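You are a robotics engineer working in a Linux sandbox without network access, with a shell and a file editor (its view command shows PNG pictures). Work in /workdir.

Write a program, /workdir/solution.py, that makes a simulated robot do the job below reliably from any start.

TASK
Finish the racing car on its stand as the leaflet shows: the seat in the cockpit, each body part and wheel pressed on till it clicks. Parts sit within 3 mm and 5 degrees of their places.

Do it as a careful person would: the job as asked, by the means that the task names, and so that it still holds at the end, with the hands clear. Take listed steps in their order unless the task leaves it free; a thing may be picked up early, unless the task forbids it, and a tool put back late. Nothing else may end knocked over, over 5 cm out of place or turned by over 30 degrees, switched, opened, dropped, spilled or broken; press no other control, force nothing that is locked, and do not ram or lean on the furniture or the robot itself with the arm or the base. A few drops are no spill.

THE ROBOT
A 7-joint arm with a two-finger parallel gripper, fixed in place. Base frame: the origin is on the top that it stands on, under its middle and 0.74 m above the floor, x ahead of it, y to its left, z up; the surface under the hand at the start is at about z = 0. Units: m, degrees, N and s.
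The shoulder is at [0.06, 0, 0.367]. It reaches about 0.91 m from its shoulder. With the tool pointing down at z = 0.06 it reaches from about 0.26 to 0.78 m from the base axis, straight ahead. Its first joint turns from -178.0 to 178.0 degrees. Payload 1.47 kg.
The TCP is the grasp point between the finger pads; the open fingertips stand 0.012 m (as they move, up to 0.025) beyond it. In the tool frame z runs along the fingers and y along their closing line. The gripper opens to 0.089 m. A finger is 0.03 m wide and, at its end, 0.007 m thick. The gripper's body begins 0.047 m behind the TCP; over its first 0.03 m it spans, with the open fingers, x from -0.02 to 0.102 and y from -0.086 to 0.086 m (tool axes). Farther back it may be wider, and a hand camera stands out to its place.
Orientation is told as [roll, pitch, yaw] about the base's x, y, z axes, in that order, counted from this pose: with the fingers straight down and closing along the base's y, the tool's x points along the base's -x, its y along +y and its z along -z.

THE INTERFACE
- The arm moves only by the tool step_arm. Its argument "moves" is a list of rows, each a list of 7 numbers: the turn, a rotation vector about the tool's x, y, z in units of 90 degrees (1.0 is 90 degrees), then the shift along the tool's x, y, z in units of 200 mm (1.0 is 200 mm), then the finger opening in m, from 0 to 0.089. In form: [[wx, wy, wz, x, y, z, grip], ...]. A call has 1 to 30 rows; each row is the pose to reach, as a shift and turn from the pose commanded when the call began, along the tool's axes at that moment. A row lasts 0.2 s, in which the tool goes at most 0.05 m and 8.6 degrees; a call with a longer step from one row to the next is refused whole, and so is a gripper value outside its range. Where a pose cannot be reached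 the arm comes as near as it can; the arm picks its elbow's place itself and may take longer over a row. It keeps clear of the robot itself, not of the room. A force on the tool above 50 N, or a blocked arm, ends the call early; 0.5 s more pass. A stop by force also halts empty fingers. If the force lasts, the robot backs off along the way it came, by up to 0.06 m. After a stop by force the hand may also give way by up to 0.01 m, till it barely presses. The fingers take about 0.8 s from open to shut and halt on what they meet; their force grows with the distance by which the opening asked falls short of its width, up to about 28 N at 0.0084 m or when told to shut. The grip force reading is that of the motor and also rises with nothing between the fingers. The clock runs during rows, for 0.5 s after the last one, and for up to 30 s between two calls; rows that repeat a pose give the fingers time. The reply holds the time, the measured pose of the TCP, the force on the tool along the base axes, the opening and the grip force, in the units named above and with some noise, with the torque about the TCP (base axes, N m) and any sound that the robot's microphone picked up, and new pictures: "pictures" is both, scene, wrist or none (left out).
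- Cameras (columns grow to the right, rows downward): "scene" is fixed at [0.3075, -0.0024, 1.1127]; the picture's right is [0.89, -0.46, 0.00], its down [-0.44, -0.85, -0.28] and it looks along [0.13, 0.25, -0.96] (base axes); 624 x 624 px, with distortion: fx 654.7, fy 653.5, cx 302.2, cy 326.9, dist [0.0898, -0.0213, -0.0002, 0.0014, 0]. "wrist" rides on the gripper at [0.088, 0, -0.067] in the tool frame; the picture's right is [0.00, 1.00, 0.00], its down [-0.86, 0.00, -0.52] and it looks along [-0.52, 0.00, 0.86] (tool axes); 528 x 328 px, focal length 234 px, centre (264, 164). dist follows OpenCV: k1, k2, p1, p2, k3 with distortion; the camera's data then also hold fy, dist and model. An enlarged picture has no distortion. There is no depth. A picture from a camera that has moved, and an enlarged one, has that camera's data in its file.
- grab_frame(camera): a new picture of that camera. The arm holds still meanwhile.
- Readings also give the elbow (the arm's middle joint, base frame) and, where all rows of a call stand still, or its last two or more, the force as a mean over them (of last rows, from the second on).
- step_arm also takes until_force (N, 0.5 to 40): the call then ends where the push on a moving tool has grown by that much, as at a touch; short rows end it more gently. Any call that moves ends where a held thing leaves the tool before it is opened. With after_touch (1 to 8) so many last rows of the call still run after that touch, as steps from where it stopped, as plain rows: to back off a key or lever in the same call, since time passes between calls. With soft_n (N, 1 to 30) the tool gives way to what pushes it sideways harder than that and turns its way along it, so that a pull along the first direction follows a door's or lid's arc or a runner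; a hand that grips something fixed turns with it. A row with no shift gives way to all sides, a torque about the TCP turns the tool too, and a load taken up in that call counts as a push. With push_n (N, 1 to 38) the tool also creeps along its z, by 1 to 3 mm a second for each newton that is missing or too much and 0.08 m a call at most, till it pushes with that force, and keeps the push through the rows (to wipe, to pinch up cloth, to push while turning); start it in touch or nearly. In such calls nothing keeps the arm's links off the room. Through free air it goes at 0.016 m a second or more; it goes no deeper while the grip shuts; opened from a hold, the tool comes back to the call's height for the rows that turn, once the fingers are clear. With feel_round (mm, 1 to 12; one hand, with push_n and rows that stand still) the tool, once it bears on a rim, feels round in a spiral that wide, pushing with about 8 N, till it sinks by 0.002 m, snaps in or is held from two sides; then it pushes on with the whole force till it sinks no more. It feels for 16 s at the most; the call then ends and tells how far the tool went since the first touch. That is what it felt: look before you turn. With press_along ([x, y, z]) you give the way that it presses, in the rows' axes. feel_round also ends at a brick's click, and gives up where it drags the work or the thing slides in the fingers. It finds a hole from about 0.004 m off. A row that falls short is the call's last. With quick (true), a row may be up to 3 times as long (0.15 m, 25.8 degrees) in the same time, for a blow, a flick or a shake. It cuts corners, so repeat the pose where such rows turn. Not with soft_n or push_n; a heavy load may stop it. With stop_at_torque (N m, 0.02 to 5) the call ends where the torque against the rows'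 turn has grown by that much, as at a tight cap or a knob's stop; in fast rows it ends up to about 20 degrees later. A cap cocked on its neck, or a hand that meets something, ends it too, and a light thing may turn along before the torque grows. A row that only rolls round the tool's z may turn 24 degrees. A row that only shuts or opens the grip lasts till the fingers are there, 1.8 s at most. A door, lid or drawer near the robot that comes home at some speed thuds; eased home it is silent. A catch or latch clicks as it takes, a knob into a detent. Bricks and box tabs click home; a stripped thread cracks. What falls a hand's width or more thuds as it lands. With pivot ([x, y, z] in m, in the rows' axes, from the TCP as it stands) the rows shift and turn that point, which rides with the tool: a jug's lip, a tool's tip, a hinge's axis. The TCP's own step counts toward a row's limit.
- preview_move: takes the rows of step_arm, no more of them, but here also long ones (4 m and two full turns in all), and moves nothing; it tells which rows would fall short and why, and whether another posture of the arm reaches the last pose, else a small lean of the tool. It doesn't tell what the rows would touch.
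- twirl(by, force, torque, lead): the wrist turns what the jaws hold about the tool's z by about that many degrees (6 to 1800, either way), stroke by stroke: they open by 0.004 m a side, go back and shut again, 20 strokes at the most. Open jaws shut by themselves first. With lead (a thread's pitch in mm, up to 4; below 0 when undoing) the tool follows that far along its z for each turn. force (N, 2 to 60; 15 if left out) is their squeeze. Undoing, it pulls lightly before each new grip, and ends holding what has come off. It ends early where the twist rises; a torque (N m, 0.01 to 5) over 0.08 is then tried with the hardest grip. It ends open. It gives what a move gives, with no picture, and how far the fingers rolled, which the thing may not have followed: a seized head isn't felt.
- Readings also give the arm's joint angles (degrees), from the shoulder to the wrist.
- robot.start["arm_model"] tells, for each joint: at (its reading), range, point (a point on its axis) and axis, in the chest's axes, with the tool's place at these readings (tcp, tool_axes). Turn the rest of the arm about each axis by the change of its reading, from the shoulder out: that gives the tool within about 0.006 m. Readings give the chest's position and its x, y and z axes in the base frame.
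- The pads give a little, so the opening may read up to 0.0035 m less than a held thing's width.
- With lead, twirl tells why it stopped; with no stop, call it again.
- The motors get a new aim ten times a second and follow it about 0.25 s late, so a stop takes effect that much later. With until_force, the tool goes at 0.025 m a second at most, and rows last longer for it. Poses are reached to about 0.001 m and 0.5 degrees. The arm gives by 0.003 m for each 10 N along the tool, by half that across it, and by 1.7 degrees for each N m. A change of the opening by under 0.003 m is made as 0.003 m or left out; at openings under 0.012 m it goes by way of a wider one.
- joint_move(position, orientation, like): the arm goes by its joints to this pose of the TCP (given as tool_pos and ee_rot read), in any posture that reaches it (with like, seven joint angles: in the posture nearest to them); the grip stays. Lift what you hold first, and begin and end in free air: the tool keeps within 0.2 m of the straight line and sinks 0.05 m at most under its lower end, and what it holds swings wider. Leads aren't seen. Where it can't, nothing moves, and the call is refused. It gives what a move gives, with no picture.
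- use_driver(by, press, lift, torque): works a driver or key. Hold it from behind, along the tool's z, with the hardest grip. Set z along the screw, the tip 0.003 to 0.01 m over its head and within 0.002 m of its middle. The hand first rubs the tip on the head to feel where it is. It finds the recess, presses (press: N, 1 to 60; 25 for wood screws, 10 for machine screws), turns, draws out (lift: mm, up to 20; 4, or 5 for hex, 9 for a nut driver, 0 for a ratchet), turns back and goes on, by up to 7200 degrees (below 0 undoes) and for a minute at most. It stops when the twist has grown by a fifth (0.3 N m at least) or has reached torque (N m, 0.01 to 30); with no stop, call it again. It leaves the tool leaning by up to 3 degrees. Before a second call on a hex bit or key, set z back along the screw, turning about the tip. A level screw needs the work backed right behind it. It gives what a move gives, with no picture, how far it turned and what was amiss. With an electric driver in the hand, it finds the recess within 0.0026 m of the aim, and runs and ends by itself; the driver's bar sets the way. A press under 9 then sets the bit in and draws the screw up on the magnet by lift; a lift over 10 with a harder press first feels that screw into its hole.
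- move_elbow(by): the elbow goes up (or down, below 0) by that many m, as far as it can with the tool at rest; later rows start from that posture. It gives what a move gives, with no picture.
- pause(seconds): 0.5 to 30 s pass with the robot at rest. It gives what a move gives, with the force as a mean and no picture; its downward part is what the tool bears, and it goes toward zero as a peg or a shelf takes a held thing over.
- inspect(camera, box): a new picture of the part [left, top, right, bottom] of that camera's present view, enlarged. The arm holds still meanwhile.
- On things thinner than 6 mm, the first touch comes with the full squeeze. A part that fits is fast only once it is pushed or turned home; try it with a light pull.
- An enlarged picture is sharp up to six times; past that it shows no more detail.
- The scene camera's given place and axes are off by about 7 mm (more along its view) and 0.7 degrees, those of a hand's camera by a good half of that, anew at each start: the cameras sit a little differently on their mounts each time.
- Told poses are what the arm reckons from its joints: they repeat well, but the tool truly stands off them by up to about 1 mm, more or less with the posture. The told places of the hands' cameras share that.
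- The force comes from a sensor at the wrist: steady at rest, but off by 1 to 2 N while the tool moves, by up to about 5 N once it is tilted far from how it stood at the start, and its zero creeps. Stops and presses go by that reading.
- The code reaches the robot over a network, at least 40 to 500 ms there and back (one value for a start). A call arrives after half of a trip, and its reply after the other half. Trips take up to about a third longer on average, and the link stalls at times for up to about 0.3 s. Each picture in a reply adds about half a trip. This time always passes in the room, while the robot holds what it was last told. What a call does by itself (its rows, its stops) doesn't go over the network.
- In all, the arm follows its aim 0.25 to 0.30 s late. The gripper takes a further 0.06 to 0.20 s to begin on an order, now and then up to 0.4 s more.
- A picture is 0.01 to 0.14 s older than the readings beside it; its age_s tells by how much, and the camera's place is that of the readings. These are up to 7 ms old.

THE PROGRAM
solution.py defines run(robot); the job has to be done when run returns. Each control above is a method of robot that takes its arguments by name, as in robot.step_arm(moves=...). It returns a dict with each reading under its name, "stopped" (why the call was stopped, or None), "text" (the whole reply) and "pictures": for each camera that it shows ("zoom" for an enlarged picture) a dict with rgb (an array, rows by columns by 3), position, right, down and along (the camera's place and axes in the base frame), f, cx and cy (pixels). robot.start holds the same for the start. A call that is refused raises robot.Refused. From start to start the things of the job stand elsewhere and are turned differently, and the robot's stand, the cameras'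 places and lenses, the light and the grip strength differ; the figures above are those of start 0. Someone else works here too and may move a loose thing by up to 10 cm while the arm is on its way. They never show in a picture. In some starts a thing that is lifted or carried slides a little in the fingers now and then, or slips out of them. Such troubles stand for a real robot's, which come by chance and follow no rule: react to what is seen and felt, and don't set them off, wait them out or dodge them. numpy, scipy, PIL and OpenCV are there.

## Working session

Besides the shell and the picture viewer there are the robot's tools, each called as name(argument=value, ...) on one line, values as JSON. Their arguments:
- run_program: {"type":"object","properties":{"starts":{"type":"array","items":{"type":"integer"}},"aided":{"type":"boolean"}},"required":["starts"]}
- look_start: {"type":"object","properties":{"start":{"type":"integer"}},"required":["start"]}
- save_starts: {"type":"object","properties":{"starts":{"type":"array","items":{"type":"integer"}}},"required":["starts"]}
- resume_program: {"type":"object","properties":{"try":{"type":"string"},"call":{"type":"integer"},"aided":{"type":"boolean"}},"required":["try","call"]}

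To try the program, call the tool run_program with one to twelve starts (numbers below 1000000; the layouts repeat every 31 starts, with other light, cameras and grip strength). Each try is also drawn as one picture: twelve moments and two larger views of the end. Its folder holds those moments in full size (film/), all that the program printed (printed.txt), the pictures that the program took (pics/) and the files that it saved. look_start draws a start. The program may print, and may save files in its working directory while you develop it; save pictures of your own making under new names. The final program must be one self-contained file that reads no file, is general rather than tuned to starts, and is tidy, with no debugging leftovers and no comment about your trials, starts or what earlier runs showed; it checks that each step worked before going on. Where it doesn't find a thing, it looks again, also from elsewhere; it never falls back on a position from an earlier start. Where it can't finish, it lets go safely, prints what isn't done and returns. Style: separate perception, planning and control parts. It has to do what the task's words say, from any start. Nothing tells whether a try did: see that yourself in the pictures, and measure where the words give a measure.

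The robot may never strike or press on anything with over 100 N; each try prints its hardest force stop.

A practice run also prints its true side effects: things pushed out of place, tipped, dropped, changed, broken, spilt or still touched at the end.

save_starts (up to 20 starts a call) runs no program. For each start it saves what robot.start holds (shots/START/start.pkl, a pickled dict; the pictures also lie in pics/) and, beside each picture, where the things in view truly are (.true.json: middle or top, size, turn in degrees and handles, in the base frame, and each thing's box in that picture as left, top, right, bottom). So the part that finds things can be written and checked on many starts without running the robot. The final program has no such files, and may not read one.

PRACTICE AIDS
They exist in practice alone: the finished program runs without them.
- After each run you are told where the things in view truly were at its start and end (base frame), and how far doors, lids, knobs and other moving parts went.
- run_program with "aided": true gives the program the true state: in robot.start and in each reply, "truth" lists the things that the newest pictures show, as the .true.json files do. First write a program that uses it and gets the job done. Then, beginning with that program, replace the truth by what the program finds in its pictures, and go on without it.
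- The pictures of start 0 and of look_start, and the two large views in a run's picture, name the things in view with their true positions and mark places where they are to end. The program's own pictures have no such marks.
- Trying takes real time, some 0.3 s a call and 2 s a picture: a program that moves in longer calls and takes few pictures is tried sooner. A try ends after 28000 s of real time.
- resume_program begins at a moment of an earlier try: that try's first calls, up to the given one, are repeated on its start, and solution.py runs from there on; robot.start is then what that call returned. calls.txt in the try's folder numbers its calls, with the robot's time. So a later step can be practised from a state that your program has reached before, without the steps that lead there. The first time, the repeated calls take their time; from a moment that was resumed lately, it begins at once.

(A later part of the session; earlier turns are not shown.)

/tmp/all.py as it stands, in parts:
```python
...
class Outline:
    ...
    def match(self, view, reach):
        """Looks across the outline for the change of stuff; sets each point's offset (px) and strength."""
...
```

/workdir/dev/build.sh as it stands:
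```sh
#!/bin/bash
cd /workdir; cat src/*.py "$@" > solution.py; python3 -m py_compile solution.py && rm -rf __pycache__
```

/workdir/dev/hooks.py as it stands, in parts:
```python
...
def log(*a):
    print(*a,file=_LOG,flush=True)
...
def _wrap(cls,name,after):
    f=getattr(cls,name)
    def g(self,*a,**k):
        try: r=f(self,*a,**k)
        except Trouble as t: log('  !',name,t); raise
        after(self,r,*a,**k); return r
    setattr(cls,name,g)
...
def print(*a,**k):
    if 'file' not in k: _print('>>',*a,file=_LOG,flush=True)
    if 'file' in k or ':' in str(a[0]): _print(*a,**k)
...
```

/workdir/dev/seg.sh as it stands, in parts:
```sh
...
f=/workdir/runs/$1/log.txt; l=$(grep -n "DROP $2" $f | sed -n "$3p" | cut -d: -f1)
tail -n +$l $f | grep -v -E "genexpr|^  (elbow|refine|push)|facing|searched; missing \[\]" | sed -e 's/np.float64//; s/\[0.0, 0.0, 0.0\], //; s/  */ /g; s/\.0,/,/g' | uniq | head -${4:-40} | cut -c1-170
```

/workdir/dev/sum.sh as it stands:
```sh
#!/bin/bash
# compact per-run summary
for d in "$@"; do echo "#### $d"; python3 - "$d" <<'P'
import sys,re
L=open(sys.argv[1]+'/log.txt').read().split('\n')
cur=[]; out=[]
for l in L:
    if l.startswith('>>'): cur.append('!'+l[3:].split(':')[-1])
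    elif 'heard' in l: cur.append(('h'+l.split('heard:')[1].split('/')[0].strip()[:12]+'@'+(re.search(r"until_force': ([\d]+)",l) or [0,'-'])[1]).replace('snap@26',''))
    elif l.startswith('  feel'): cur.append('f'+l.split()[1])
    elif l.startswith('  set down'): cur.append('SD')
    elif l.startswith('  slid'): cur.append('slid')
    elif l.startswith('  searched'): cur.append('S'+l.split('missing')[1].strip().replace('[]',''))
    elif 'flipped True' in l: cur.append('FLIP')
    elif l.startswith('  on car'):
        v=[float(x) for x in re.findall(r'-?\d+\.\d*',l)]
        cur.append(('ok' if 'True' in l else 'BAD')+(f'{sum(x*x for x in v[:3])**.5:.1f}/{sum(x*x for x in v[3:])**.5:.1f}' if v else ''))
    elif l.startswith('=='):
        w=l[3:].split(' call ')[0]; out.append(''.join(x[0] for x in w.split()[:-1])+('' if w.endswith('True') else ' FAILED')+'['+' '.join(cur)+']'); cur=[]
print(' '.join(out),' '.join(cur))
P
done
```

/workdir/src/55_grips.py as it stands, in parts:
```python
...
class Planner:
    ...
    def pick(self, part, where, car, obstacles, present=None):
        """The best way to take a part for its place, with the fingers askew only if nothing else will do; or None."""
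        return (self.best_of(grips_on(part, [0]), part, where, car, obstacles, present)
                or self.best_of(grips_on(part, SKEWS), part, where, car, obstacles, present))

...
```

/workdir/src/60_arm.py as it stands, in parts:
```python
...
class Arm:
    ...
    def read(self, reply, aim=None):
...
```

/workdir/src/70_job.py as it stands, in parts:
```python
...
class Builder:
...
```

run_program(starts=[39,40,41,42,43,44,45,46])

```text
start 39: the program ran to its end; ended at 590 s after 423 calls; force stops 0; side effects: none; picture: runs/056_start39/film.png
truly, at the start (base frame, m): racing seat middle [0.528, 0.284, 0.018], turned 75.0 degrees; front aerofoil middle [0.462, 0.13, 0.008], turned 57.0 degrees; nose cone middle [0.527, 0.44, 0.009], turned 101.0 degrees; left side pod middle [0.203, 0.156, 0.012], turned 139.0 degrees; right side pod middle [0.447, 0.336, 0.012], turned 113.0 degrees; engine cowl middle [0.309, 0.027, 0.018], turned -64.0 degrees; tail spoiler middle [0.569, 0.068, 0.021], turned 30.0 degrees; yellow-ringed slick tyre middle [0.206, 0.375, 0.024], turned 0.0 degrees; red-ringed slick tyre middle [0.13, 0.375, 0.024], turned 0.0 degrees; yellow-ringed slick tyre middle [0.534, 0.375, 0.024], turned 0.0 degrees; red-ringed slick tyre middle [0.61, 0.375, 0.024], turned 0.0 degrees; car leaflet middle [0.38, 0.586, 0.133], turned 0.0 degrees; gear spacer middle [-0.052, 0.285, 0.004], turned 0.0 degrees; bearing bridge middle [-0.116, 0.365, 0.006], turned 0.0 degrees; thumb nut middle [-0.11, 0.285, 0.007], turned 180.0 degrees
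truly, at the end (base frame, m): racing seat middle [0.37, 0.3, 0.056], turned 0.0 degrees; front aerofoil middle [0.37, 0.183, 0.041], turned 0.0 degrees; nose cone middle [0.37, 0.225, 0.059], turned 0.0 degrees; left side pod middle [0.342, 0.333, 0.046], turned 0.0 degrees; right side pod middle [0.399, 0.333, 0.046], turned -1.0 degrees; engine cowl middle [0.37, 0.372, 0.068], turned 0.0 degrees; tail spoiler middle [0.37, 0.442, 0.071], turned 0.0 degrees; yellow-ringed slick tyre middle [0.32, 0.233, 0.05], turned -90.0 degrees; red-ringed slick tyre middle [0.321, 0.409, 0.05], turned 90.0 degrees; yellow-ringed slick tyre middle [0.421, 0.233, 0.05], turned -90.0 degrees; red-ringed slick tyre middle [0.42, 0.409, 0.05], turned -90.0 degrees; car leaflet middle [0.38, 0.586, 0.133], turned 0.0 degrees; gear spacer middle [-0.052, 0.285, 0.004], turned 0.0 degrees
Done: the car is finished

start 40: the program ran to its end; ended at 641 s after 387 calls; force stops 0; side effects: none; picture: runs/056_start40/film.png
truly, at the start (base frame, m): racing seat middle [0.762, 0.185, 0.018], turned -89.0 degrees; front aerofoil middle [0.283, 0.231, 0.008], turned -20.0 degrees; nose cone middle [0.515, 0.368, 0.009], turned 31.0 degrees; left side pod middle [0.303, 0.351, 0.012], turned 177.0 degrees; right side pod middle [0.634, 0.173, 0.012], turned 143.0 degrees; engine cowl middle [0.511, 0.209, 0.018], turned 65.0 degrees; tail spoiler middle [0.695, 0.269, 0.021], turned -99.0 degrees; yellow-ringed slick tyre middle [0.256, 0.375, 0.024], turned 0.0 degrees; red-ringed slick tyre middle [0.18, 0.375, 0.024], turned 0.0 degrees; yellow-ringed slick tyre middle [0.584, 0.375, 0.024], turned 0.0 degrees; red-ringed slick tyre middle [0.66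, 0.375, 0.024], turned 0.0 degrees; car leaflet middle [0.417, 0.553, 0.133], turned 4.0 degrees; gear spacer middle [-0.002, 0.285, 0.004], turned 0.0 degrees
truly, at the end (base frame, m): racing seat middle [0.42, 0.3, 0.056], turned 0.0 degrees; front aerofoil middle [0.42, 0.183, 0.041], turned 0.0 degrees; nose cone middle [0.42, 0.225, 0.059], turned 0.0 degrees; left side pod middle [0.392, 0.333, 0.046], turned -1.0 degrees; right side pod middle [0.449, 0.333, 0.046], turned 0.0 degrees; engine cowl middle [0.42, 0.372, 0.068], turned 0.0 degrees; tail spoiler middle [0.42, 0.442, 0.071], turned 0.0 degrees; yellow-ringed slick tyre middle [0.37, 0.233, 0.05], turned -90.0 degrees; red-ringed slick tyre middle [0.371, 0.409, 0.05], turned -91.0 degrees; yellow-ringed slick tyre middle [0.471, 0.233, 0.05], turned -91.0 degrees; red-ringed slick tyre middle [0.47, 0.409, 0.05], turned 90.0 degrees; car leaflet middle [0.417, 0.553, 0.133], turned 4.0 degrees; gear spacer middle [-0.002, 0.285, 0.004], turned 0.0 degrees
Done: the car is finished

start 41: the program ran to its end; ended at 734 s after 481 calls; force stops 0; side effects: none; picture: runs/056_start41/film.png
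truly, at the start (base frame, m): racing seat middle [0.59, 0.011, 0.018], turned -26.0 degrees; front aerofoil middle [0.29, 0.142, 0.008], turned 92.0 degrees; nose cone middle [0.463, 0.088, 0.009], turned -79.0 degrees; left side pod middle [0.214, 0.11, 0.012], turned -29.0 degrees; right side pod middle [0.657, 0.415, 0.012], turned 76.0 degrees; engine cowl middle [0.507, 0.22, 0.018], turned -123.0 degrees; tail spoiler middle [0.605, 0.209, 0.021], turned 71.0 degrees; yellow-ringed slick tyre middle [0.206, 0.325, 0.024], turned 0.0 degrees; red-ringed slick tyre middle [0.13, 0.325, 0.024], turned 0.0 degrees; yellow-ringed slick tyre middle [0.534, 0.325, 0.024], turned 0.0 degrees; red-ringed slick tyre middle [0.61, 0.325, 0.024], turned 0.0 degrees
truly, at the end (base frame, m): racing seat middle [0.37, 0.25, 0.056], turned 0.0 degrees; front aerofoil middle [0.37, 0.133, 0.041], turned 0.0 degrees; nose cone middle [0.37, 0.175, 0.059], turned 0.0 degrees; left side pod middle [0.342, 0.283, 0.046], turned 0.0 degrees; right side pod middle [0.399, 0.283, 0.046], turned 0.0 degrees; engine cowl middle [0.37, 0.322, 0.068], turned 0.0 degrees; tail spoiler middle [0.37, 0.392, 0.071], turned 0.0 degrees; yellow-ringed slick tyre middle [0.32, 0.183, 0.05], turned -90.0 degrees; red-ringed slick tyre middle [0.321, 0.359, 0.05], turned -90.0 degrees; yellow-ringed slick tyre middle [0.421, 0.183, 0.05], turned 90.0 degrees; red-ringed slick tyre middle [0.42, 0.359, 0.05], turned 90.0 degrees; car leaflet middle [0.361, 0.507, 0.133], turned 1.0 degrees
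front aerofoil: the fingers missed it
nose cone: it has shifted in the fingers
Done: the car is finished

start 42: the program ran to its end; ended at 680 s after 415 calls; force stops 0; side effects: none; picture: runs/056_start42/film.png
truly, at the start (base frame, m): racing seat middle [0.722, 0.39, 0.018], turned -114.0 degrees; front aerofoil middle [0.085, 0.273, 0.008], turned -77.0 degrees; nose cone middle [0.722, 0.273, 0.009], turned 173.0 degrees; left side pod middle [0.38, 0.124, 0.012], turned 107.0 degrees; right side pod middle [0.561, 0.122, 0.012], turned 100.0 degrees; engine cowl middle [0.203, 0.194, 0.018], turned -99.0 degrees; tail spoiler middle [0.641, 0.047, 0.021], turned 165.0 degrees; red-ringed slick tyre middle [0.18, 0.375, 0.024], turned 0.0 degrees; yellow-ringed slick tyre middle [0.584, 0.375, 0.024], turned 0.0 degrees; red-ringed slick tyre middle [0.66, 0.375, 0.024], turned 0.0 degrees; car leaflet middle [0.478, 0.573, 0.133], turned 1.0 degrees
truly, at the end (base frame, m): racing seat middle [0.42, 0.3, 0.056], turned 0.0 degrees; front aerofoil middle [0.42, 0.183, 0.041], turned 0.0 degrees; nose cone middle [0.42, 0.225, 0.059], turned 0.0 degrees; left side pod middle [0.392, 0.333, 0.046], turned 0.0 degrees; right side pod middle [0.449, 0.333, 0.046], turned 0.0 degrees; engine cowl middle [0.42, 0.372, 0.068], turned 0.0 degrees; tail spoiler middle [0.42, 0.442, 0.071], turned 0.0 degrees; yellow-ringed slick tyre middle [0.37, 0.233, 0.05], turned 90.0 degrees; red-ringed slick tyre middle [0.371, 0.409, 0.05], turned 90.0 degrees; yellow-ringed slick tyre middle [0.471, 0.233, 0.05], turned 90.0 degrees; red-ringed slick tyre middle [0.47, 0.409, 0.05], turned 93.0 degrees; car leaflet middle [0.478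, 0.573, 0.133], turned 1.0 degrees; gear spacer middle [-0.002, 0.285, 0.004], turned 0.0 degrees
tail spoiler: it has shifted in the fingers
Done: the car is finished

start 43: the program ran to its end; ended at 674 s after 415 calls; force stops 0; side effects: none; picture: runs/056_start43/film.png
truly, at the start (base frame, m): racing seat middle [0.48, 0.365, 0.018], turned 126.0 degrees; front aerofoil middle [0.289, 0.343, 0.008], turned -134.0 degrees; nose cone middle [0.643, 0.431, 0.009], turned -170.0 degrees; left side pod middle [0.237, 0.208, 0.012], turned 12.0 degrees; right side pod middle [0.496, 0.179, 0.012], turned -133.0 degrees; engine cowl middle [0.381, 0.091, 0.018], turned -122.0 degrees; tail spoiler middle [0.544, 0.061, 0.021], turned -21.0 degrees; yellow-ringed slick tyre middle [0.206, 0.325, 0.024], turned 0.0 degrees; red-ringed slick tyre middle [0.13, 0.325, 0.024], turned 0.0 degrees; yellow-ringed slick tyre middle [0.534, 0.325, 0.024], turned 0.0 degrees; red-ringed slick tyre middle [0.61, 0.325, 0.024], turned 0.0 degrees
truly, at the end (base frame, m): racing seat middle [0.37, 0.249, 0.056], turned 0.0 degrees; front aerofoil middle [0.37, 0.133, 0.041], turned 0.0 degrees; nose cone middle [0.37, 0.175, 0.059], turned 0.0 degrees; left side pod middle [0.342, 0.283, 0.046], turned 0.0 degrees; right side pod middle [0.399, 0.283, 0.046], turned 0.0 degrees; engine cowl middle [0.37, 0.322, 0.068], turned 0.0 degrees; tail spoiler middle [0.37, 0.392, 0.071], turned 0.0 degrees; yellow-ringed slick tyre middle [0.32, 0.183, 0.05], turned 90.0 degrees; red-ringed slick tyre middle [0.321, 0.359, 0.05], turned -90.0 degrees; yellow-ringed slick tyre middle [0.421, 0.183, 0.05], turned -90.0 degrees; red-ringed slick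 tyre middle [0.42, 0.359, 0.05], turned -94.0 degrees; car leaflet middle [0.305, 0.513, 0.133], turned -2.0 degrees
Done: the car is finished

start 44: the program ran to its end; ended at 846 s after 539 calls; force stops 0; side effects: none; picture: runs/056_start44/film.png
truly, at the start (base frame, m): racing seat middle [0.454, -0.112, 0.018], turned -121.0 degrees; front aerofoil middle [0.251, -0.033, 0.008], turned -99.0 degrees; left side pod middle [0.45, 0.105, 0.012], turned -114.0 degrees; right side pod middle [0.428, -0.198, 0.012], turned 117.0 degrees; engine cowl middle [0.351, 0.048, 0.018], turned 97.0 degrees; tail spoiler middle [0.59, -0.326, 0.021], turned -142.0 degrees; yellow-ringed slick tyre middle [0.375, 0.155, 0.024], turned -45.0 degrees; red-ringed slick tyre middle [0.322, 0.208, 0.024], turned -45.0 degrees; yellow-ringed slick tyre middle [0.607, -0.077, 0.024], turned -45.0 degrees; red-ringed slick tyre middle [0.661, -0.131, 0.024], turned -45.0 degrees; car leaflet middle [0.642, 0.139, 0.133], turned -47.0 degrees
truly, at the end (base frame, m): racing seat middle [0.438, -0.015, 0.056], turned -45.0 degrees; front aerofoil middle [0.356, -0.097, 0.041], turned -45.0 degrees; nose cone middle [0.386, -0.067, 0.059], turned -45.0 degrees; left side pod middle [0.442, 0.03, 0.046], turned -46.0 degrees; right side pod middle [0.482, -0.011, 0.046], turned -45.0 degrees; engine cowl middle [0.49, 0.037, 0.068], turned -45.0 degrees; tail spoiler middle [0.539, 0.087, 0.071], turned -45.0 degrees; yellow-ringed slick tyre middle [0.355, -0.026, 0.05], turned 45.0 degrees; red-ringed slick tyre middle [0.48, 0.098, 0.05], turned -135.0 degrees; yellow-ringed slick tyre middle [0.427, -0.097, 0.05], turned -135.0 degrees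; red-ringed slick tyre middle [0.551, 0.028, 0.05], turned -136.0 degrees; car leaflet middle [0.642, 0.139, 0.133], turned -47.0 degrees
left side pod: it slipped out of the fingers
left side pod: it slipped out of the fingers
Done: the car is finished

start 45: the program ran to its end; ended at 819 s after 502 calls; force stops 0; side effects: none; picture: runs/056_start45/film.png
truly, at the start (base frame, m): racing seat middle [0.407, -0.389, 0.018], turned 3.0 degrees; nose cone middle [0.265, -0.619, 0.009], turned -31.0 degrees; left side pod middle [0.278, -0.436, 0.012], turned 132.0 degrees; right side pod middle [0.446, -0.532, 0.012], turned -73.0 degrees; engine cowl middle [0.224, -0.198, 0.018], turned 105.0 degrees; tail spoiler middle [0.308, -0.522, 0.021], turned 80.0 degrees; yellow-ringed slick tyre middle [0.375, -0.156, 0.024], turned -90.0 degrees; red-ringed slick tyre middle [0.375, -0.08, 0.024], turned -90.0 degrees; yellow-ringed slick tyre middle [0.375, -0.484, 0.024], turned -90.0 degrees; red-ringed slick tyre middle [0.375, -0.56, 0.024], turned -90.0 degrees; car leaflet middle [0.59, -0.298, 0.133], turned -90.0 degrees
truly, at the end (base frame, m): racing seat middle [0.3, -0.32, 0.056], turned -90.0 degrees; front aerofoil middle [0.184, -0.32, 0.041], turned -90.0 degrees; nose cone middle [0.226, -0.32, 0.059], turned -90.0 degrees; left side pod middle [0.334, -0.291, 0.046], turned -90.0 degrees; right side pod middle [0.334, -0.348, 0.046], turned -90.0 degrees; engine cowl middle [0.373, -0.32, 0.068], turned -90.0 degrees; tail spoiler middle [0.443, -0.32, 0.071], turned -90.0 degrees; yellow-ringed slick tyre middle [0.233, -0.269, 0.05], turned -180.0 degrees; red-ringed slick tyre middle [0.409, -0.27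, 0.05], turned -180.0 degrees; yellow-ringed slick tyre middle [0.233, -0.37, 0.05], turned 0.0 degrees; red-ringed slick tyre middle [0.409, -0.369, 0.05], turned 0.0 degrees; car leaflet middle [0.59, -0.298, 0.133], turned -90.0 degrees
front aerofoil: it has turned in the fingers
nose cone: it has been moved
left rear wheel: it has shifted in the fingers
Done: the car is finished

start 46: the program ran to its end; ended at 780 s after 461 calls; force stops 0; side effects: none; picture: runs/056_start46/film.png
truly, at the start (base frame, m): racing seat middle [0.487, 0.4, 0.018], turned 70.0 degrees; front aerofoil middle [0.352, 0.092, 0.008], turned 40.0 degrees; nose cone middle [0.572, 0.079, 0.009], turned -10.0 degrees; left side pod middle [-0.042, 0.358, 0.012], turned 87.0 degrees; right side pod middle [0.533, 0.241, 0.012], turned -91.0 degrees; engine cowl middle [0.187, 0.106, 0.018], turned 165.0 degrees; tail spoiler middle [0.406, 0.203, 0.021], turned 125.0 degrees; red-ringed slick tyre middle [0.03, 0.325, 0.024], turned 0.0 degrees; yellow-ringed slick tyre middle [0.434, 0.325, 0.024], turned 0.0 degrees; red-ringed slick tyre middle [0.51, 0.325, 0.024], turned 0.0 degrees; car leaflet middle [0.264, 0.532, 0.133], turned -1.0 degrees
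truly, at the end (base frame, m): racing seat middle [0.27, 0.25, 0.056], turned 0.0 degrees; front aerofoil middle [0.27, 0.133, 0.041], turned 0.0 degrees; nose cone middle [0.27, 0.175, 0.059], turned 0.0 degrees; left side pod middle [0.242, 0.283, 0.046], turned 0.0 degrees; right side pod middle [0.299, 0.283, 0.046], turned 0.0 degrees; engine cowl middle [0.27, 0.322, 0.068], turned -1.0 degrees; tail spoiler middle [0.27, 0.392, 0.071], turned 0.0 degrees; yellow-ringed slick tyre middle [0.22, 0.183, 0.05], turned -90.0 degrees; red-ringed slick tyre middle [0.221, 0.359, 0.05], turned -90.0 degrees; yellow-ringed slick tyre middle [0.321, 0.183, 0.05], turned -90.0 degrees; red-ringed slick tyre middle [0.32, 0.359, 0.05], turned 90.0 degrees; car leaflet middle [0.264, 0.532, 0.133], turned -1.0 degrees
Done: the car is finished
```

```bash
cd /workdir; dev/sum.sh runs/056_*; grep -n -B14 "fingers missed" runs/056_start41/log.txt | cut -c1-200; grep -n -B12 "turned in the" runs/056_start45/log.txt | cut -c1-200
```

```text
#### runs/056_start39
s[S ok0.4/0.0] rsp[SD h ok1.0/1.0] lsp[SD h ok0.7/0.5] ec[h ok2.1/1.3] fa[h ok0.9/1.1] nc[h ok1.2/1.0] ts[h ok0.4/0.2] rfw[FLIP h ok0.7/0.1] lfw[h ok0.7/0.1] rrw[f2 h ok0.3/0.1] lrw[FLIP h ok0.5/0.2] ! the car is finished
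#### runs/056_start40
s[S ok0.2/0.0] rsp[h ok1.1/1.4] lsp[f2 h ok0.6/0.7] ec[h ok0.9/0.2] fa[f2 h ok1.2/0.8] nc[f2 hsnap@32 ok1.4/0.9] ts[f2 h ok0.8/0.3] rfw[h ok0.7/0.3] lfw[f2 h ok0.7/0.1] rrw[f2 h ok0.7/0.2] lrw[f2 h ok0.5/0.3] ! the car is finished
#### runs/056_start41
s[S ok0.1/0.0] rsp[SD h ok1.4/1.4] lsp[SD f2 h ok0.5/0.7] ec[slid h ok0.6/0.4] fa[! the fingers missed it f2 h ok0.7/0.8] nc[slid ! it has shifted in the fingers SD f2 h ok1.7/2.2] ts[slid f2 h ok1.5/1.0] rfw[FLIP h ok0.6/0.1] lfw[f2 h ok0.6/0.2] rrw[h ok0.4/0.1] lrw[FLIP f2 h ok0.6/0.0] ! the car is finished
#### runs/056_start42
s[FLIP S ok0.5/0.1] rsp[h ok1.0/1.0] lsp[f2 h ok0.6/0.5] ec[f2 h ok0.8/0.3] fa[f2 h ok0.6/0.9] nc[slid f2 h ok2.0/2.1] ts[slid ! it has shifted in the fingers SD h ok1.0/0.4] rfw[f2 h ok0.1/0.1] lfw[f2 h ok0.5/0.1] rrw[h ok0.4/0.1] lrw[f2 h ok0.3/0.2] ! the car is finished
#### runs/056_start43
s[S slid ok0.5/0.1] rsp[f2 h ok1.0/0.4] lsp[f2 h ok0.8/0.9] ec[SD f2 h ok0.4/1.3] fa[h ok1.2/0.8] nc[slid f2 h ok0.8/1.6] ts[f2 h ok0.7/0.6] rfw[FLIP h ok0.7/0.1] lfw[h ok0.5/0.2] rrw[h ok1.0/0.1] lrw[FLIP f2 h ok0.4/0.3] ! the car is finished
#### runs/056_start44
s[S slid ok0.3/0.0] rsp[f2 h ok0.9/0.4] lsp[SD ! it slipped out of the fingers S ! it slipped out of the fingers S SD S f2 h ok1.6/1.5] ec[h ok0.7/0.4] fa[SD h ok0.9/0.9] nc[SD h ok1.6/2.1] ts[h ok0.5/0.7] rfw[FLIP f2 h ok0.4/0.1] lfw[f2 h ok0.1/0.1] rrw[h ok0.4/0.1] lrw[FLIP f2 h ok0.6/0.2] ! the car is finished
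#### runs/056_start45
s[S ok0.5/0.1] rsp[h ok1.1/1.3] lsp[slid h ok0.8/0.8] ec[SD slid h ok0.5/0.8] fa[slid ! it has turned in the fingers SD h ok1.2/0.6] nc[! it has been moved f2 h ok1.2/1.7] ts[f2 h ok0.7/0.3] rfw[FLIP h ok0.5/0.1] lfw[f2 h ok0.5/0.3] rrw[h ok0.2/0.1] lrw[slid ! it has shifted in the fingers S SD h ok0.7/0.3] ! the car is finished
#### runs/056_start46
s[S ok0.3/0.0] rsp[f2 h ok1.2/1.3] lsp[h ok0.6/0.6] ec[SD slid f2 h ok0.4/1.6] fa[h ok0.7/0.9] nc[h ok1.6/2.1] ts[slid f2 h ok1.1/1.0] rfw[FLIP h ok0.5/0.2] lfw[f2 h ok0.4/0.3] rrw[h ok0.6/0.1] lrw[FLIP f2 h ok0.6/0.1] ! the car is finished
150-  push 26.0 True [369.3 301.1  82.8]
151-   fit#0 car_seen_in car sup 0.88 moved [-0.18  0.09 -0.31 -0.05  0.09  0.02]
152-   fit#45 part_on_car cowl sup 0.98 moved [-0.11 -0.03  0.89  0.46 -0.09  0.14]
153-  on car True [-0.26  0.21  0.53  0.41  0.    0.15]
154-== engine cowl True call 204 t 304.0
155-  pick aerofoil ((0, -1, 0, 0, 0, 0), 0.0369, [0.0, 0.0, 0.0], True)
156-  elbow [12.0, -7.0, 23.0, 170.0, 11.0, 17.0, -68.0] [0. 0. 0. 0. 0. 0.] t: 310.3
157-  travel -> [ 31.93   0.27   0.11 120.18   0.     0.  ] j [12.0, -7.0, 23.0, 170.0, 11.0, 17.0, -68.0] call 209
158-   fit#46 refine aerofoil sup 0.88 moved [-0.67  0.41  0.    0.09 -0.08  0.02]
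159-  refine aerofoil [288.99 142.72   0.     0.02  -0.14  91.77]
160-  pick aerofoil ((0, -1, 0, 0, 0, 0), 0.0369, [0.0, 0.0, 0.0], True)
161-   fit#47 refine aerofoil sup 0.86 moved [ 0.4  -0.19  0.05  0.06 -0.04  0.01]
162-  refine aerofoil [289.39 142.54   0.06   0.03  -0.22  91.77]
163-   call 216 step_arm {'until_force': 6.0} stopped in row 4: FORCE | force: [-0.1, -0.8, 1.7] / gripper_width: 0.0363
164:>> front aerofoil: the fingers missed it
134-  elbow [-69.0, 6.0, -20.0, 154.0, 8.0, 21.0, 5.0] [0. 0. 0. 0. 0. 0.] t: 280.2
135-  travel -> [-90.06   0.35   0.11 190.38  -0.03   0.01] j [-69.0, 6.0, -20.0, 154.0, 8.0, 21.0, 5.0] call 181
136-   fit#40 refine aerofoil sup 0.97 moved [-0.78 -1.28  0.09 -0.14 -0.09 -0.09]
137-  refine aerofoil [  60.1  -352.98    0.14   -0.15    0.04   79.46]
138-  pick aerofoil ((0, 1, 0, 0, 0, 0), 0.0369, [0.0, 0.0, 0.0], True)
139-   fit#41 refine aerofoil sup 0.97 moved [ 0.37  0.09 -0.03 -0.1   0.02  0.05]
140-  refine aerofoil [  60.47 -352.89    0.1    -0.22    0.13   79.52]
141-   fit#42 load_in aerofoil sup 0.90 moved [ 0.08  0.33 -0.01  0.03  0.03  0.69]
142-  elbow [-90.0, 10.0, 19.0, 154.0, -12.0, 16.0, -150.0] [0. 0. 0. 0. 0. 0.] t: 300.2
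143-  travel -> [-68.41   0.34   0.09  21.18   0.1   -0.07] j [-90.0, 10.0, 19.0, 154.0, -12.0, 16.0, -150.0] call 196
144-   fit#43 load_in aerofoil sup 0.69 moved [-0.71  0.23 -0.07 -0.02 -0.1   0.06]
145-  slid [-0.19  0.08 -0.94 -0.33 -0.37  0.04] 44
146:>> front aerofoil: it has turned in the fingers
```

```bash
cd /workdir; cat > dev/e11.py <<'E'

# fault injection: the press with the part in the fingers is left out
_press=Builder.press
def press(self,inward,clicks):
    import sys
    return self.arm.clicks>clicks if sys._getframe(1).f_code.co_name=='mount' else _press(self,inward,clicks)
Builder.press=press
_wrap(Builder,'press_bare',lambda s,r,*a: log('  PRESS BARE',r))
E
dev/build.sh dev/hooks.py dev/e11.py
```

```text
(no output)
```

run_program(starts=[2,14], aided=true)

```text
start 2: the program ran to its end; ended at 1550 s after 913 calls; force stops 0; side effects: none; picture: runs/057_start2/film.png
truly, at the start (base frame, m): racing seat middle [0.19, 0.248, 0.018], turned -37.0 degrees; front aerofoil middle [0.468, 0.084, 0.008], turned -136.0 degrees; nose cone middle [0.5, 0.296, 0.009], turned -62.0 degrees; left side pod middle [0.015, 0.461, 0.012], turned 134.0 degrees; right side pod middle [0.347, 0.178, 0.012], turned -66.0 degrees; engine cowl middle [0.462, 0.2, 0.018], turned 85.0 degrees; tail spoiler middle [0.69, 0.33, 0.021], turned 78.0 degrees; yellow-ringed slick tyre middle [0.156, 0.375, 0.024], turned 0.0 degrees; red-ringed slick tyre middle [0.08, 0.375, 0.024], turned 0.0 degrees; yellow-ringed slick tyre middle [0.484, 0.375, 0.024], turned 0.0 degrees; red-ringed slick tyre middle [0.56, 0.375, 0.024], turned 0.0 degrees; car leaflet middle [0.325, 0.563, 0.133], turned 0.0 degrees
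truly, at the end (base frame, m): racing seat middle [0.32, 0.3, 0.056], turned 0.0 degrees; front aerofoil middle [0.32, 0.183, 0.041], turned 0.0 degrees; nose cone middle [0.32, 0.225, 0.059], turned 0.0 degrees; left side pod middle [0.292, 0.333, 0.046], turned 0.0 degrees; right side pod middle [0.349, 0.333, 0.046], turned 0.0 degrees; engine cowl middle [0.32, 0.372, 0.068], turned 1.0 degrees; tail spoiler middle [0.32, 0.442, 0.071], turned 0.0 degrees; yellow-ringed slick tyre middle [0.27, 0.233, 0.05], turned -90.0 degrees; red-ringed slick tyre middle [0.271, 0.409, 0.05], turned 90.0 degrees; yellow-ringed slick tyre middle [0.371, 0.233, 0.05], turned -90.0 degrees; red-ringed slick tyre middle [0.37, 0.409, 0.05], turned 99.0 degrees; car leaflet middle [0.325, 0.568, 0.133], turned 0.0 degrees
right side pod: it slipped out of the fingers
right side pod: it slipped out of the fingers
right side pod: it slipped out of the fingers
tail spoiler: it isn't home
tail spoiler: it isn't home
tail spoiler: it isn't home
Done: the car is finished

start 14: the program ran to its end; ended at 1027 s after 648 calls; force stops 0; side effects: none; picture: runs/057_start14/film.png
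truly, at the start (base frame, m): racing seat middle [0.407, -0.389, 0.018], turned 3.0 degrees; nose cone middle [0.265, -0.619, 0.009], turned -31.0 degrees; left side pod middle [0.278, -0.436, 0.012], turned 132.0 degrees; right side pod middle [0.446, -0.532, 0.012], turned -73.0 degrees; engine cowl middle [0.224, -0.198, 0.018], turned 105.0 degrees; tail spoiler middle [0.308, -0.522, 0.021], turned 80.0 degrees; yellow-ringed slick tyre middle [0.375, -0.156, 0.024], turned -90.0 degrees; red-ringed slick tyre middle [0.375, -0.08, 0.024], turned -90.0 degrees; yellow-ringed slick tyre middle [0.375, -0.484, 0.024], turned -90.0 degrees; red-ringed slick tyre middle [0.375, -0.56, 0.024], turned -90.0 degrees; car leaflet middle [0.59, -0.298, 0.133], turned -90.0 degrees
truly, at the end (base frame, m): racing seat middle [0.3, -0.32, 0.056], turned -90.0 degrees; front aerofoil middle [0.184, -0.32, 0.041], turned -90.0 degrees; nose cone middle [0.226, -0.32, 0.059], turned -90.0 degrees; left side pod middle [0.334, -0.291, 0.046], turned -91.0 degrees; right side pod middle [0.334, -0.348, 0.046], turned -90.0 degrees; engine cowl middle [0.373, -0.32, 0.068], turned -90.0 degrees; tail spoiler middle [0.442, -0.32, 0.072], turned -90.0 degrees; yellow-ringed slick tyre middle [0.375, -0.156, 0.024], turned -90.0 degrees; red-ringed slick tyre middle [0.375, -0.08, 0.024], turned -90.0 degrees; yellow-ringed slick tyre middle [0.375, -0.484, 0.024], turned -90.0 degrees; red-ringed slick tyre middle [0.375, -0.56, 0.024], turned -90.0 degrees; car leaflet middle [0.59, -0.298, 0.133], turned -90.0 degrees
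tail spoiler: it isn't home
tail spoiler: it isn't home
tail spoiler: it isn't home
tail spoiler: it doesn't come up freely
tail spoiler: it isn't home
tail spoiler: it isn't home
tail spoiler: it isn't home
Not done: tail spoiler, right front wheel, left front wheel, right rear wheel, left rear wheel
```

```bash
cd /workdir; dev/sum.sh runs/057_*; grep -c "PRESS BARE True" runs/057_*/log.txt; sed -n '/== nose cone/,$p' runs/057_start14/log.txt | grep -v -E "fit#|refine|elbow" | head -40 | cut -c1-190; cat runs/057_start2/printed.txt | tail -3; ls runs/057_start2/film
```

```text
#### runs/057_start14
s[S ok0.3/0.0] rsp[ok2.1/1.5 h ok1.3/1.7] lsp[f2 ok2.0/1.6 h ok1.0/1.7] ec[f2 ok1.6/0.2 h ok0.6/0.3] fa[ok1.5/1.1 h ok1.0/0.9] nc[ok1.7/1.3 h ok1.0/0.7] ts FAILED[f2 ok1.3/0.2 ok0.9/0.9 ! it isn't home SD ok1.3/0.2 ok1.1/0.1 ! it isn't home SD ok1.1/0.9 ok1.3/1.6 ! it isn't home ! it doesn't come up freely SD slid ok1.2/0.8 ok1.3/1.5 ! it isn't home SD f2 ok1.3/0.8 BAD ! it isn't home S SD f2 ok1.2/0.3 ok1.0/0.1 ! it isn't home] ! tail spoiler, right front wheel, left front wheel, right rear wheel, left rear wheel
#### runs/057_start2
s[S ok0.3/0.0] rsp[SD ! it slipped out of the fingers S SD S ! it slipped out of the fingers S ! it slipped out of the fingers S SD S SD S ok1.7/1.0 h ok1.0/1.2] lsp[ok0.9/0.5 h ok0.9/0.4] ec[f2 ok1.2/0.2 h ok0.5/0.6] fa[slid f2 ok1.5/1.1 h ok1.2/0.9] nc[BAD2.8/1.7 h ok1.6/1.8] ts[ok1.5/0.5 BAD ! it isn't home S SD S SD ok0.8/0.3 ok0.9/0.3 ! it isn't home SD f2 ok1.5/0.5 BAD ! it isn't home S SD S SD hsnap@- f2 ok0.3/0.3] rfw[FLIP ok1.3/0.2 h ok0.4/0.1] lfw[f2 ok1.6/0.7 h ok0.5/0.2] rrw[ok1.7/0.3 h ok0.5/0.2] lrw[FLIP f2 ok1.6/0.6 h ok0.6/0.1] ! the car is finished
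runs/057_start14/log.txt:5
runs/057_start2/log.txt:9
== nose cone True call 260 t 385.8
  pick spoiler ((0, 1, 0, 0, 0, 0), 0.0705, [0.0, 0.0, 0.0], True)
  pick spoiler ((0, 1, 0, 0, 0, 0), 0.0705, [0.0, 0.0, 0.0], True)
  travel -> [-64.61   0.58   0.12 304.96   0.02   0.02] j [-52.0, 38.0, -14.0, 101.0, 12.0, 43.0, 118.0] call 265
  pick spoiler ((0, 1, 0, 0, 0, 0), 0.0705, [0.0, 0.0, 0.0], True)
  travel -> [-39.92   0.5    0.12 140.13  -0.08   0.32] j [-56.0, 26.0, 16.0, 122.0, -13.0, 34.0, -31.0] call 280
   call 285 step_arm {'until_force': 6.0} stopped in row 9: FORCE | force: [0.2, -0.1, 0.4] / gripper_width: 0.0568
  push 6.0 True [ 441.5 -319.9   91.5]
   call 286 step_arm {'push_n': 9.0, 'feel_round': 2, 'press_along': [0.005856512045182153, -0.0019095282082870727, 0.9999810273043616]}  | force: [1.9, -0.4, 7.6] / mean force: [0.66, 1.2, 
  feel 2 [ 442.1 -320.    87.5]
   call 287 step_arm {'until_force': 6.0} stopped in row 4: FORCE | force: [0.5, 0.2, 1.2] / gripper_width: 0.0568
  push 6.0 True [ 442.1 -320.    87.7]
  on car True [ 0.63 -0.68  0.9  -0.12 -0.03 -0.18]
   call 295 step_arm {'until_force': 6.0} stopped in row 15: FORCE | force: [0.1, -0.2, 1.0] / gripper_width: 0.0
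  push 6.0 True [ 442.  -320.1  115.6]
   call 296 step_arm {'until_force': 26.0} stopped in row 22: FORCE | force: [-2.3, 0.1, 4.3] / gripper_width: 0.0
  push 26.0 True [ 449.8 -321.5  113.2]
   call 297 step_arm {'until_force': 32.0} stopped in row 24: FORCE | force: [0.9, -0.8, 1.1] / gripper_width: 0.0
  push 32.0 True [ 458.5 -323.8  110.1]
   call 298 step_arm {'until_force': 38.0}  | force: [12.1, -5.1, 36.3] / gripper_width: 0.0
  push 38.0 False [ 475.8 -332.7  108.4]
  PRESS BARE False
  on car True [ 0.24 -0.43  0.8  -0.09 -0.    0.93]
>> tail spoiler: it isn't home
  pick spoiler ((1, 1, 0, 0, 0, 0), 0.0705, [0.0, 0.0, 0.0], False)
  travel -> [-39.92   0.5    0.17 138.97   0.01   0.  ] j [-54.0, 19.0, 15.0, 121.0, -8.0, 41.0, -36.0] call 307
  pick spoiler ((1, 1, 0, 0, 0, 0), 0.0705, [0.0, 0.0, 0.0], False)
  travel -> [-66.     0.48   0.05 204.    -0.07   0.01] j [-59.0, 33.0, -7.0, 124.0, 8.0, 23.0, 18.0] call 321
   call 322 step_arm {'until_force': 3.5} stopped in row 19: FORCE | force: [0.3, -0.4, 0.6] / gripper_width: 0.0568
  push 3.5 True [ 256.1 -440.5   37. ]
  set down
  pick spoiler ((0, 1, 0, 0, 0, 0), 0.0705, [0.0, 0.0, 0.0], True)
  travel -> [-65.98   0.48   0.12 203.84   0.     0.  ] j [-56.0, 22.0, -10.0, 126.0, 8.0, 31.0, 18.0] call 328
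  pick spoiler ((0, 1, 0, 0, 0, 0), 0.0705, [0.0, 0.0, 0.0], True)
  travel -> [-39.9    0.5    0.12 139.75   0.16   0.22] j [-51.0, 26.0, 11.0, 122.0, -9.0, 34.0, -34.0] call 341
   call 346 step_arm {'until_force': 6.0} stopped in row 12: FORCE | force: [1.3, 0.3, 0.5] / gripper_width: 0.0568
  push 6.0 True [ 442.3 -320.    87.2]
  on car True [ 0.59 -0.69  0.94  0.01 -0.04 -0.16]
   call 354 step_arm {'until_force': 6.0} stopped in row 15: FORCE | force: [-0.3, 0.0, 0.9] / gripper_width: 0.0
  push 6.0 True [ 441.1 -319.8  115.6]
tail spoiler: it isn't home
tail spoiler: it isn't home
Done: the car is finished
00_0s.png
01_46s.png
02_95s.png
03_151s.png
04_249s.png
05_386s.png
06_534s.png
07_707s.png
08_871s.png
09_1075s.png
10_1327s.png
11_1550s.png
```

```bash
cd /workdir; for r in 057_start2 056_start44; do echo "## $r"; grep -n -E "pick (right|left) pod|left the tool|slipped|load_in (right|left) pod|set down|rec#.*pod|== .*pod" runs/$r/log.txt | uniq -f1 | sed 's/np.float64//; s/\[0.0, 0.0, 0.0\], //; s/  */ /g' | cut -c1-175 | head -48; done
```

```text
## 057_start2
10: rec#1 [0.348, 0.181, 0.015] ('right pod', [0.3474, 0.1785, 0.0], -66.0, 1.0, 0.97)
21: rec#9 [0.022, 0.463, 0.015] ('left pod', [0.0159, 0.4606, 0.0001], 134.4, 1.0, 1.0)
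56: pick right pod ((4, 1, 0, 9, 0, 0), 0.037, [0.02, 0.0, 0.002], False)
65: fit#21 load_in right pod sup 0.61 moved [ 0.13 -1.74 -0. -0.01 0. 0.02]
70: set down
71: pick right pod ((0, -1, 0, 0, 0, 0), 0.0708, True)
80: fit#24 load_in right pod sup 0.99 moved [ 0.56 -0.32 0.09 -0.06 0.01 -0.35]
81: call 111 step_arm {} stopped in row 23: the held thing left the tool | force: [0.4, -0.2, 0.2] / gripper_width: 0.0429
82: ! follow it slipped out of the fingers
83: ! travel it slipped out of the fingers
84:>> right side pod: it slipped out of the fingers
86: rec#25 [0.444, 0.276, 0.015] ('right pod', [0.4443, 0.2812, 0.0208], 49.3, -0.75, 0.96)
88: pick right pod ((1, -1, 0, 0, -9, 0), 0.0708, False)
96: fit#28 load_in right pod sup 0.94 moved [-0.89 -0.54 -0.15 -0.02 0. 1.18]
100: set down
102: rec#29 [0.503, 0.01, 0.015] ('right pod', [0.5122, 0.005, 0.0126], -44.9, 0.01, 0.96)
104: pick right pod ((1, 1, -12, 0, 9, 0), 0.0708, False)
111: fit#32 load_in right pod sup 0.98 moved [-0.04 -0.34 -0.05 0.03 -0.01 -0.58]
114: call 162 step_arm {'until_force': 3.5} stopped in row 1: the held thing left the tool | force: [0.6, 0.1, 0.2] / gripper_width: 0.0429
115: ! push it slipped out of the fingers
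116: ! set_down it slipped out of the fingers
117:>> right side pod: it slipped out of the fingers
120: rec#33 [0.615, 0.027, 0.015] ('right pod', [0.6135, 0.0279, -0.0002], 83.7, 1.0, 1.0)
122: pick right pod ((0, 1, 0, 0, 0, 0), 0.0708, True)
129: fit#36 load_in right pod sup 1.00 moved [ 0.61 0.89 0.09 0.01 0. -0.17]
130: call 187 step_arm {} stopped in row 15: the held thing left the tool | force: [0.2, 0.0, 0.0] / gripper_width: 0.0429
131: ! follow it slipped out of the fingers
132: ! travel it slipped out of the fingers
133:>> right side pod: it slipped out of the fingers
136: rec#37 [0.458, 0.359, 0.015] ('right pod', [0.4573, 0.3615, 0.022], 3.0, -0.99, 0.98)
138: pick right pod ((1, 1, -12, 0, 9, 0), 0.0708, False)
147: fit#40 load_in right pod sup 0.84 moved [-0.33 0.44 0.01 -0.04 0.01 1.09]
152: set down
155: rec#41 [0.596, 0.053, 0.015] ('right pod', [0.5928, 0.0628, 0.0123], 90.4, 0.01, 1.0)
157: pick right pod ((1, 1, -12, 0, 9, 0), 0.0708, False)
165: fit#44 load_in right pod sup 0.97 moved [ 0.44 -1.08 -0.13 0.02 -0.05 0.75]
170: set down
173: rec#45 [0.594, 0.017, 0.015] ('right pod', [0.5923, 0.0179, -0.0001], 89.5, 1.0, 1.0)
175: pick right pod ((0, -1, 0, 0, 0, 0), 0.0708, True)
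182: fit#48 load_in right pod sup 1.00 moved [-0.29 -0.51 0.1 -0.08 0.02 -0.67]
185: fit#49 load_in right pod sup 0.92 moved [ 0.06 0.01 0.01 -0.01 -0. -0.38]
186: fit#50 load_in right pod sup 0.95 moved [ 0.02 -0.01 -0.01 -0.03 -0. -0.27]
201:== right side pod True call 291 t 462.9
202: pick left pod ((0, -1, 0, 0, 0, 0), 0.0708, True)
209: fit#55 load_in left pod sup 0.99 moved [ 0.48 0.39 0.11 -0.02 0.01 0.02]
212: fit#56 load_in left pod sup 0.97 moved [ 0.03 -0.06 0.07 -0.01 -0. 0.07]
213: fit#57 load_in left pod sup 0.95 moved [ 0.02 0.04 0.07 -0.01 -0. -0.03]
228:== left side pod True call 328 t 521.1
## 056_start44
11: rec#2 [0.448, 0.104, 0.015] ('left pod', [0.4501, 0.1048, -0.0001], -114.5, 1.0, 0.95)
17: rec#6 [0.432, -0.196, 0.015] ('right pod', [0.427, -0.1984, -0.0], 116.6, 1.0, 1.0)
60: pick right pod ((0, 1, 0, 0, 0, 0), 0.0708, True)
68: fit#23 load_in right pod sup 0.97 moved [ 0.65 -1.18 0.02 -0.03 0. 0.18]
71: fit#24 load_in right pod sup 1.00 moved [-0.14 0.01 0.02 -0. 0. -0.15]
72: fit#25 load_in right pod sup 1.00 moved [-0.05 0.03 -0.01 -0. -0. -0.15]
85:== right side pod True call 105 t 158.7
86: pick left pod ((2, 1, 0, 0, 0, 0), 0.0394, False)
94: fit#29 load_in left pod sup 0.96 moved [ 0.51 0.05 -0.02 0.01 -0. 0.39]
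98: set down
99: pick left pod ((0, -1, 0, 0, 0, 0), 0.0708, True)
106: fit#32 load_in left pod sup 0.99 moved [ 0.79 -0.1 0.04 0.04 0. -0.1 ]
107: call 141 step_arm {} stopped in row 9: the held thing left the tool | force: [-0.3, 0.4, 0.0] / gripper_width: 0.0428
108: ! follow it slipped out of the fingers
109: ! travel it slipped out of the fingers
110:>> left side pod: it slipped out of the fingers
112: rec#33 [0.509, -0.118, 0.015] ('left pod', [0.5118, -0.1157, 0.0228], -33.5, -0.99, 1.0)
114: pick left pod ((1, -1, -12, 0, 9, 0), 0.0708, False)
121: fit#36 load_in left pod sup 0.94 moved [-0.3 -0.11 -0.01 -0.02 -0.01 0.82]
122: call 164 step_arm {} stopped in row 11: the held thing left the tool | force: [0.0, 0.7, 0.3] / gripper_width: 0.0428
123: ! follow it slipped out of the fingers
124: ! travel it slipped out of the fingers
125: ! set_down it slipped out of the fingers
126:>> left side pod: it slipped out of the fingers
129: rec#37 [0.481, -0.227, 0.015] ('left pod', [0.4869, -0.2363, 0.0131], -70.4, -0.05, 0.96)
131: pick left pod ((1, 1, -12, 0, 9, 0), 0.0708, False)
139: fit#40 load_in left pod sup 0.98 moved [ 0.57 -0.02 0.01 0. -0. -0.15]
143: set down
145: rec#41 [0.465, -0.365, 0.015] ('left pod', [0.4683, -0.3667, -0.0002], -135.4, 1.0, 0.98)
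147: pick left pod ((0, 1, 0, 0, 0, 0), 0.0708, True)
154: fit#44 load_in left pod sup 0.98 moved [ 0.99 -0.16 0.13 0.09 0.01 0.03]
157: fit#45 load_in left pod sup 0.98 moved [ 0.14 0.02 0.02 0.08 -0. -0.07]
158: fit#46 load_in left pod sup 0.90 moved [ 0.21 0.05 0.01 0.03 -0.01 0.19]
171:== left side pod True call 233 t 371.0
204: set down
```

```bash
cd /workdir; python3 - <<'E'
import glob,re,collections
C=collections.Counter(); N=collections.Counter(); S=collections.Counter()
for f in sorted(glob.glob('runs/0[2-5]*/log.txt')):
    L=open(f).read().split('\n'); pick=None; ev=[]
    for i,l in enumerate(L):
        m=re.match(r'  pick (.*?) \(\((\d+)',l)
        if m: pick=(m[1].split()[-1],int(m[2]))
        if 'left the tool' in l and not any('DROP' in x for x in L[i:i+3]) and not any('DROP' in x for x in L[max(0,i-2):i]) and pick: C[pick[0]]+=1; ev.append(f'{pick[0]}{pick[1]}')
        if l.startswith('  slid') and pick: S[pick[0]]+=1
        if l.startswith('== ') and pick: N[pick[0]]+=1
    if ev: print(f[5:-8],ev,end='; ')
print('\n',C,'\n',S,'\n',N)
E
```

```text
021_start6 ['spoiler0']; 024_start19 ['wheel0']; 025_start19 ['pod4']; 030_start18 ['wheel0']; 032_start24 ['spoiler0']; 032_start29 ['pod0']; 033_start3 ['aerofoil0', 'spoiler0']; 033_start7 ['pod0']; 034_start10 ['pod2']; 034_start9 ['pod0']; 035_start2 ['pod4', 'pod0', 'nose0']; 037_start2 ['pod1', 'cowl5', 'nose0']; 038_start2 ['seat4']; 040_start2 ['seat3', 'seat3', 'pod4', 'cowl6', 'cowl4']; 040_start7 ['seat3']; 041_start25 ['cowl5']; 043_start25 ['aerofoil0', 'aerofoil2', 'aerofoil2']; 044_start24 ['nose0']; 047_start32 ['cowl0']; 047_start34 ['pod0']; 047_start38 ['wheel0']; 048_start7 ['nose4']; 049_start13 ['pod0', 'pod1']; 049_start3 ['seat3', 'cowl0', 'aerofoil0', 'wheel6']; 051_start13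 ['pod0']; 056_start44 ['pod0', 'pod1']; 056_start45 ['wheel0']; 057_start2 ['pod0', 'pod1', 'pod0']; 
 Counter({'pod': 18, 'cowl': 6, 'wheel': 5, 'aerofoil': 5, 'seat': 5, 'nose': 4, 'spoiler': 3}) 
 Counter({'cowl': 23, 'spoiler': 11, 'pod': 10, 'nose': 9, 'seat': 7, 'aerofoil': 4, 'wheel': 3}) 
 Counter({'wheel': 258, 'pod': 215, 'seat': 133, 'cowl': 113, 'aerofoil': 105, 'nose': 101, 'spoiler': 88})
```

```bash
cd /workdir; python3 - <<'E'
import glob,re,collections,numpy as np
R=collections.defaultdict(list)
for f in sorted(glob.glob('runs/0[3-5]*/log.txt')):
    for l in open(f):
        m=re.match(r'  pick (.*?) \(\((\d+)',l)
        if m: pick=m[1].split()[-1]
        m=re.match(r'  slid \[(.*?)\]',l)
        if m: v=[float(x) for x in m[1].split()]; R[pick].append(f'{v[0]:.0f},{v[2]:.0f},{v[4]:.0f}')
for k,v in R.items(): print(k,' '.join(v))
E
```

```text
cowl 1,-1,-0 1,-1,0 2,-1,0 1,-1,0 1,-1,0 1,-1,1 0,5,1 2,-1,-0 1,-1,-0 1,-0,-0 1,-0,-0 2,2,-3 -0,0,0 1,-1,-0 1,-1,0 1,-0,0 1,-1,1 1,-0,-0 1,-1,-0 1,-0,-1 1,-1,0
wheel 1,0,-1 -1,1,-0
pod 1,-1,4 1,0,-1 1,-1,-1 1,-1,0 1,-1,1 2,-1,-0 1,3,-3 1,-0,0 3,-1,-5 0,1,-1
spoiler 0,5,-1 0,0,0 1,0,-2 -0,6,-0 0,3,1 -0,1,0 1,5,-0 -1,6,1 0,0,0 -1,1,0
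nose 0,-1,0 1,-2,1 0,-2,3 2,0,0 1,-1,1 5,-0,2 3,1,0 3,0,-0
seat -1,3,1 0,2,2 -1,4,1 -1,2,1 1,1,2
aerofoil -2,5,8 -2,4,4 -0,-1,-0 -2,1,3
```

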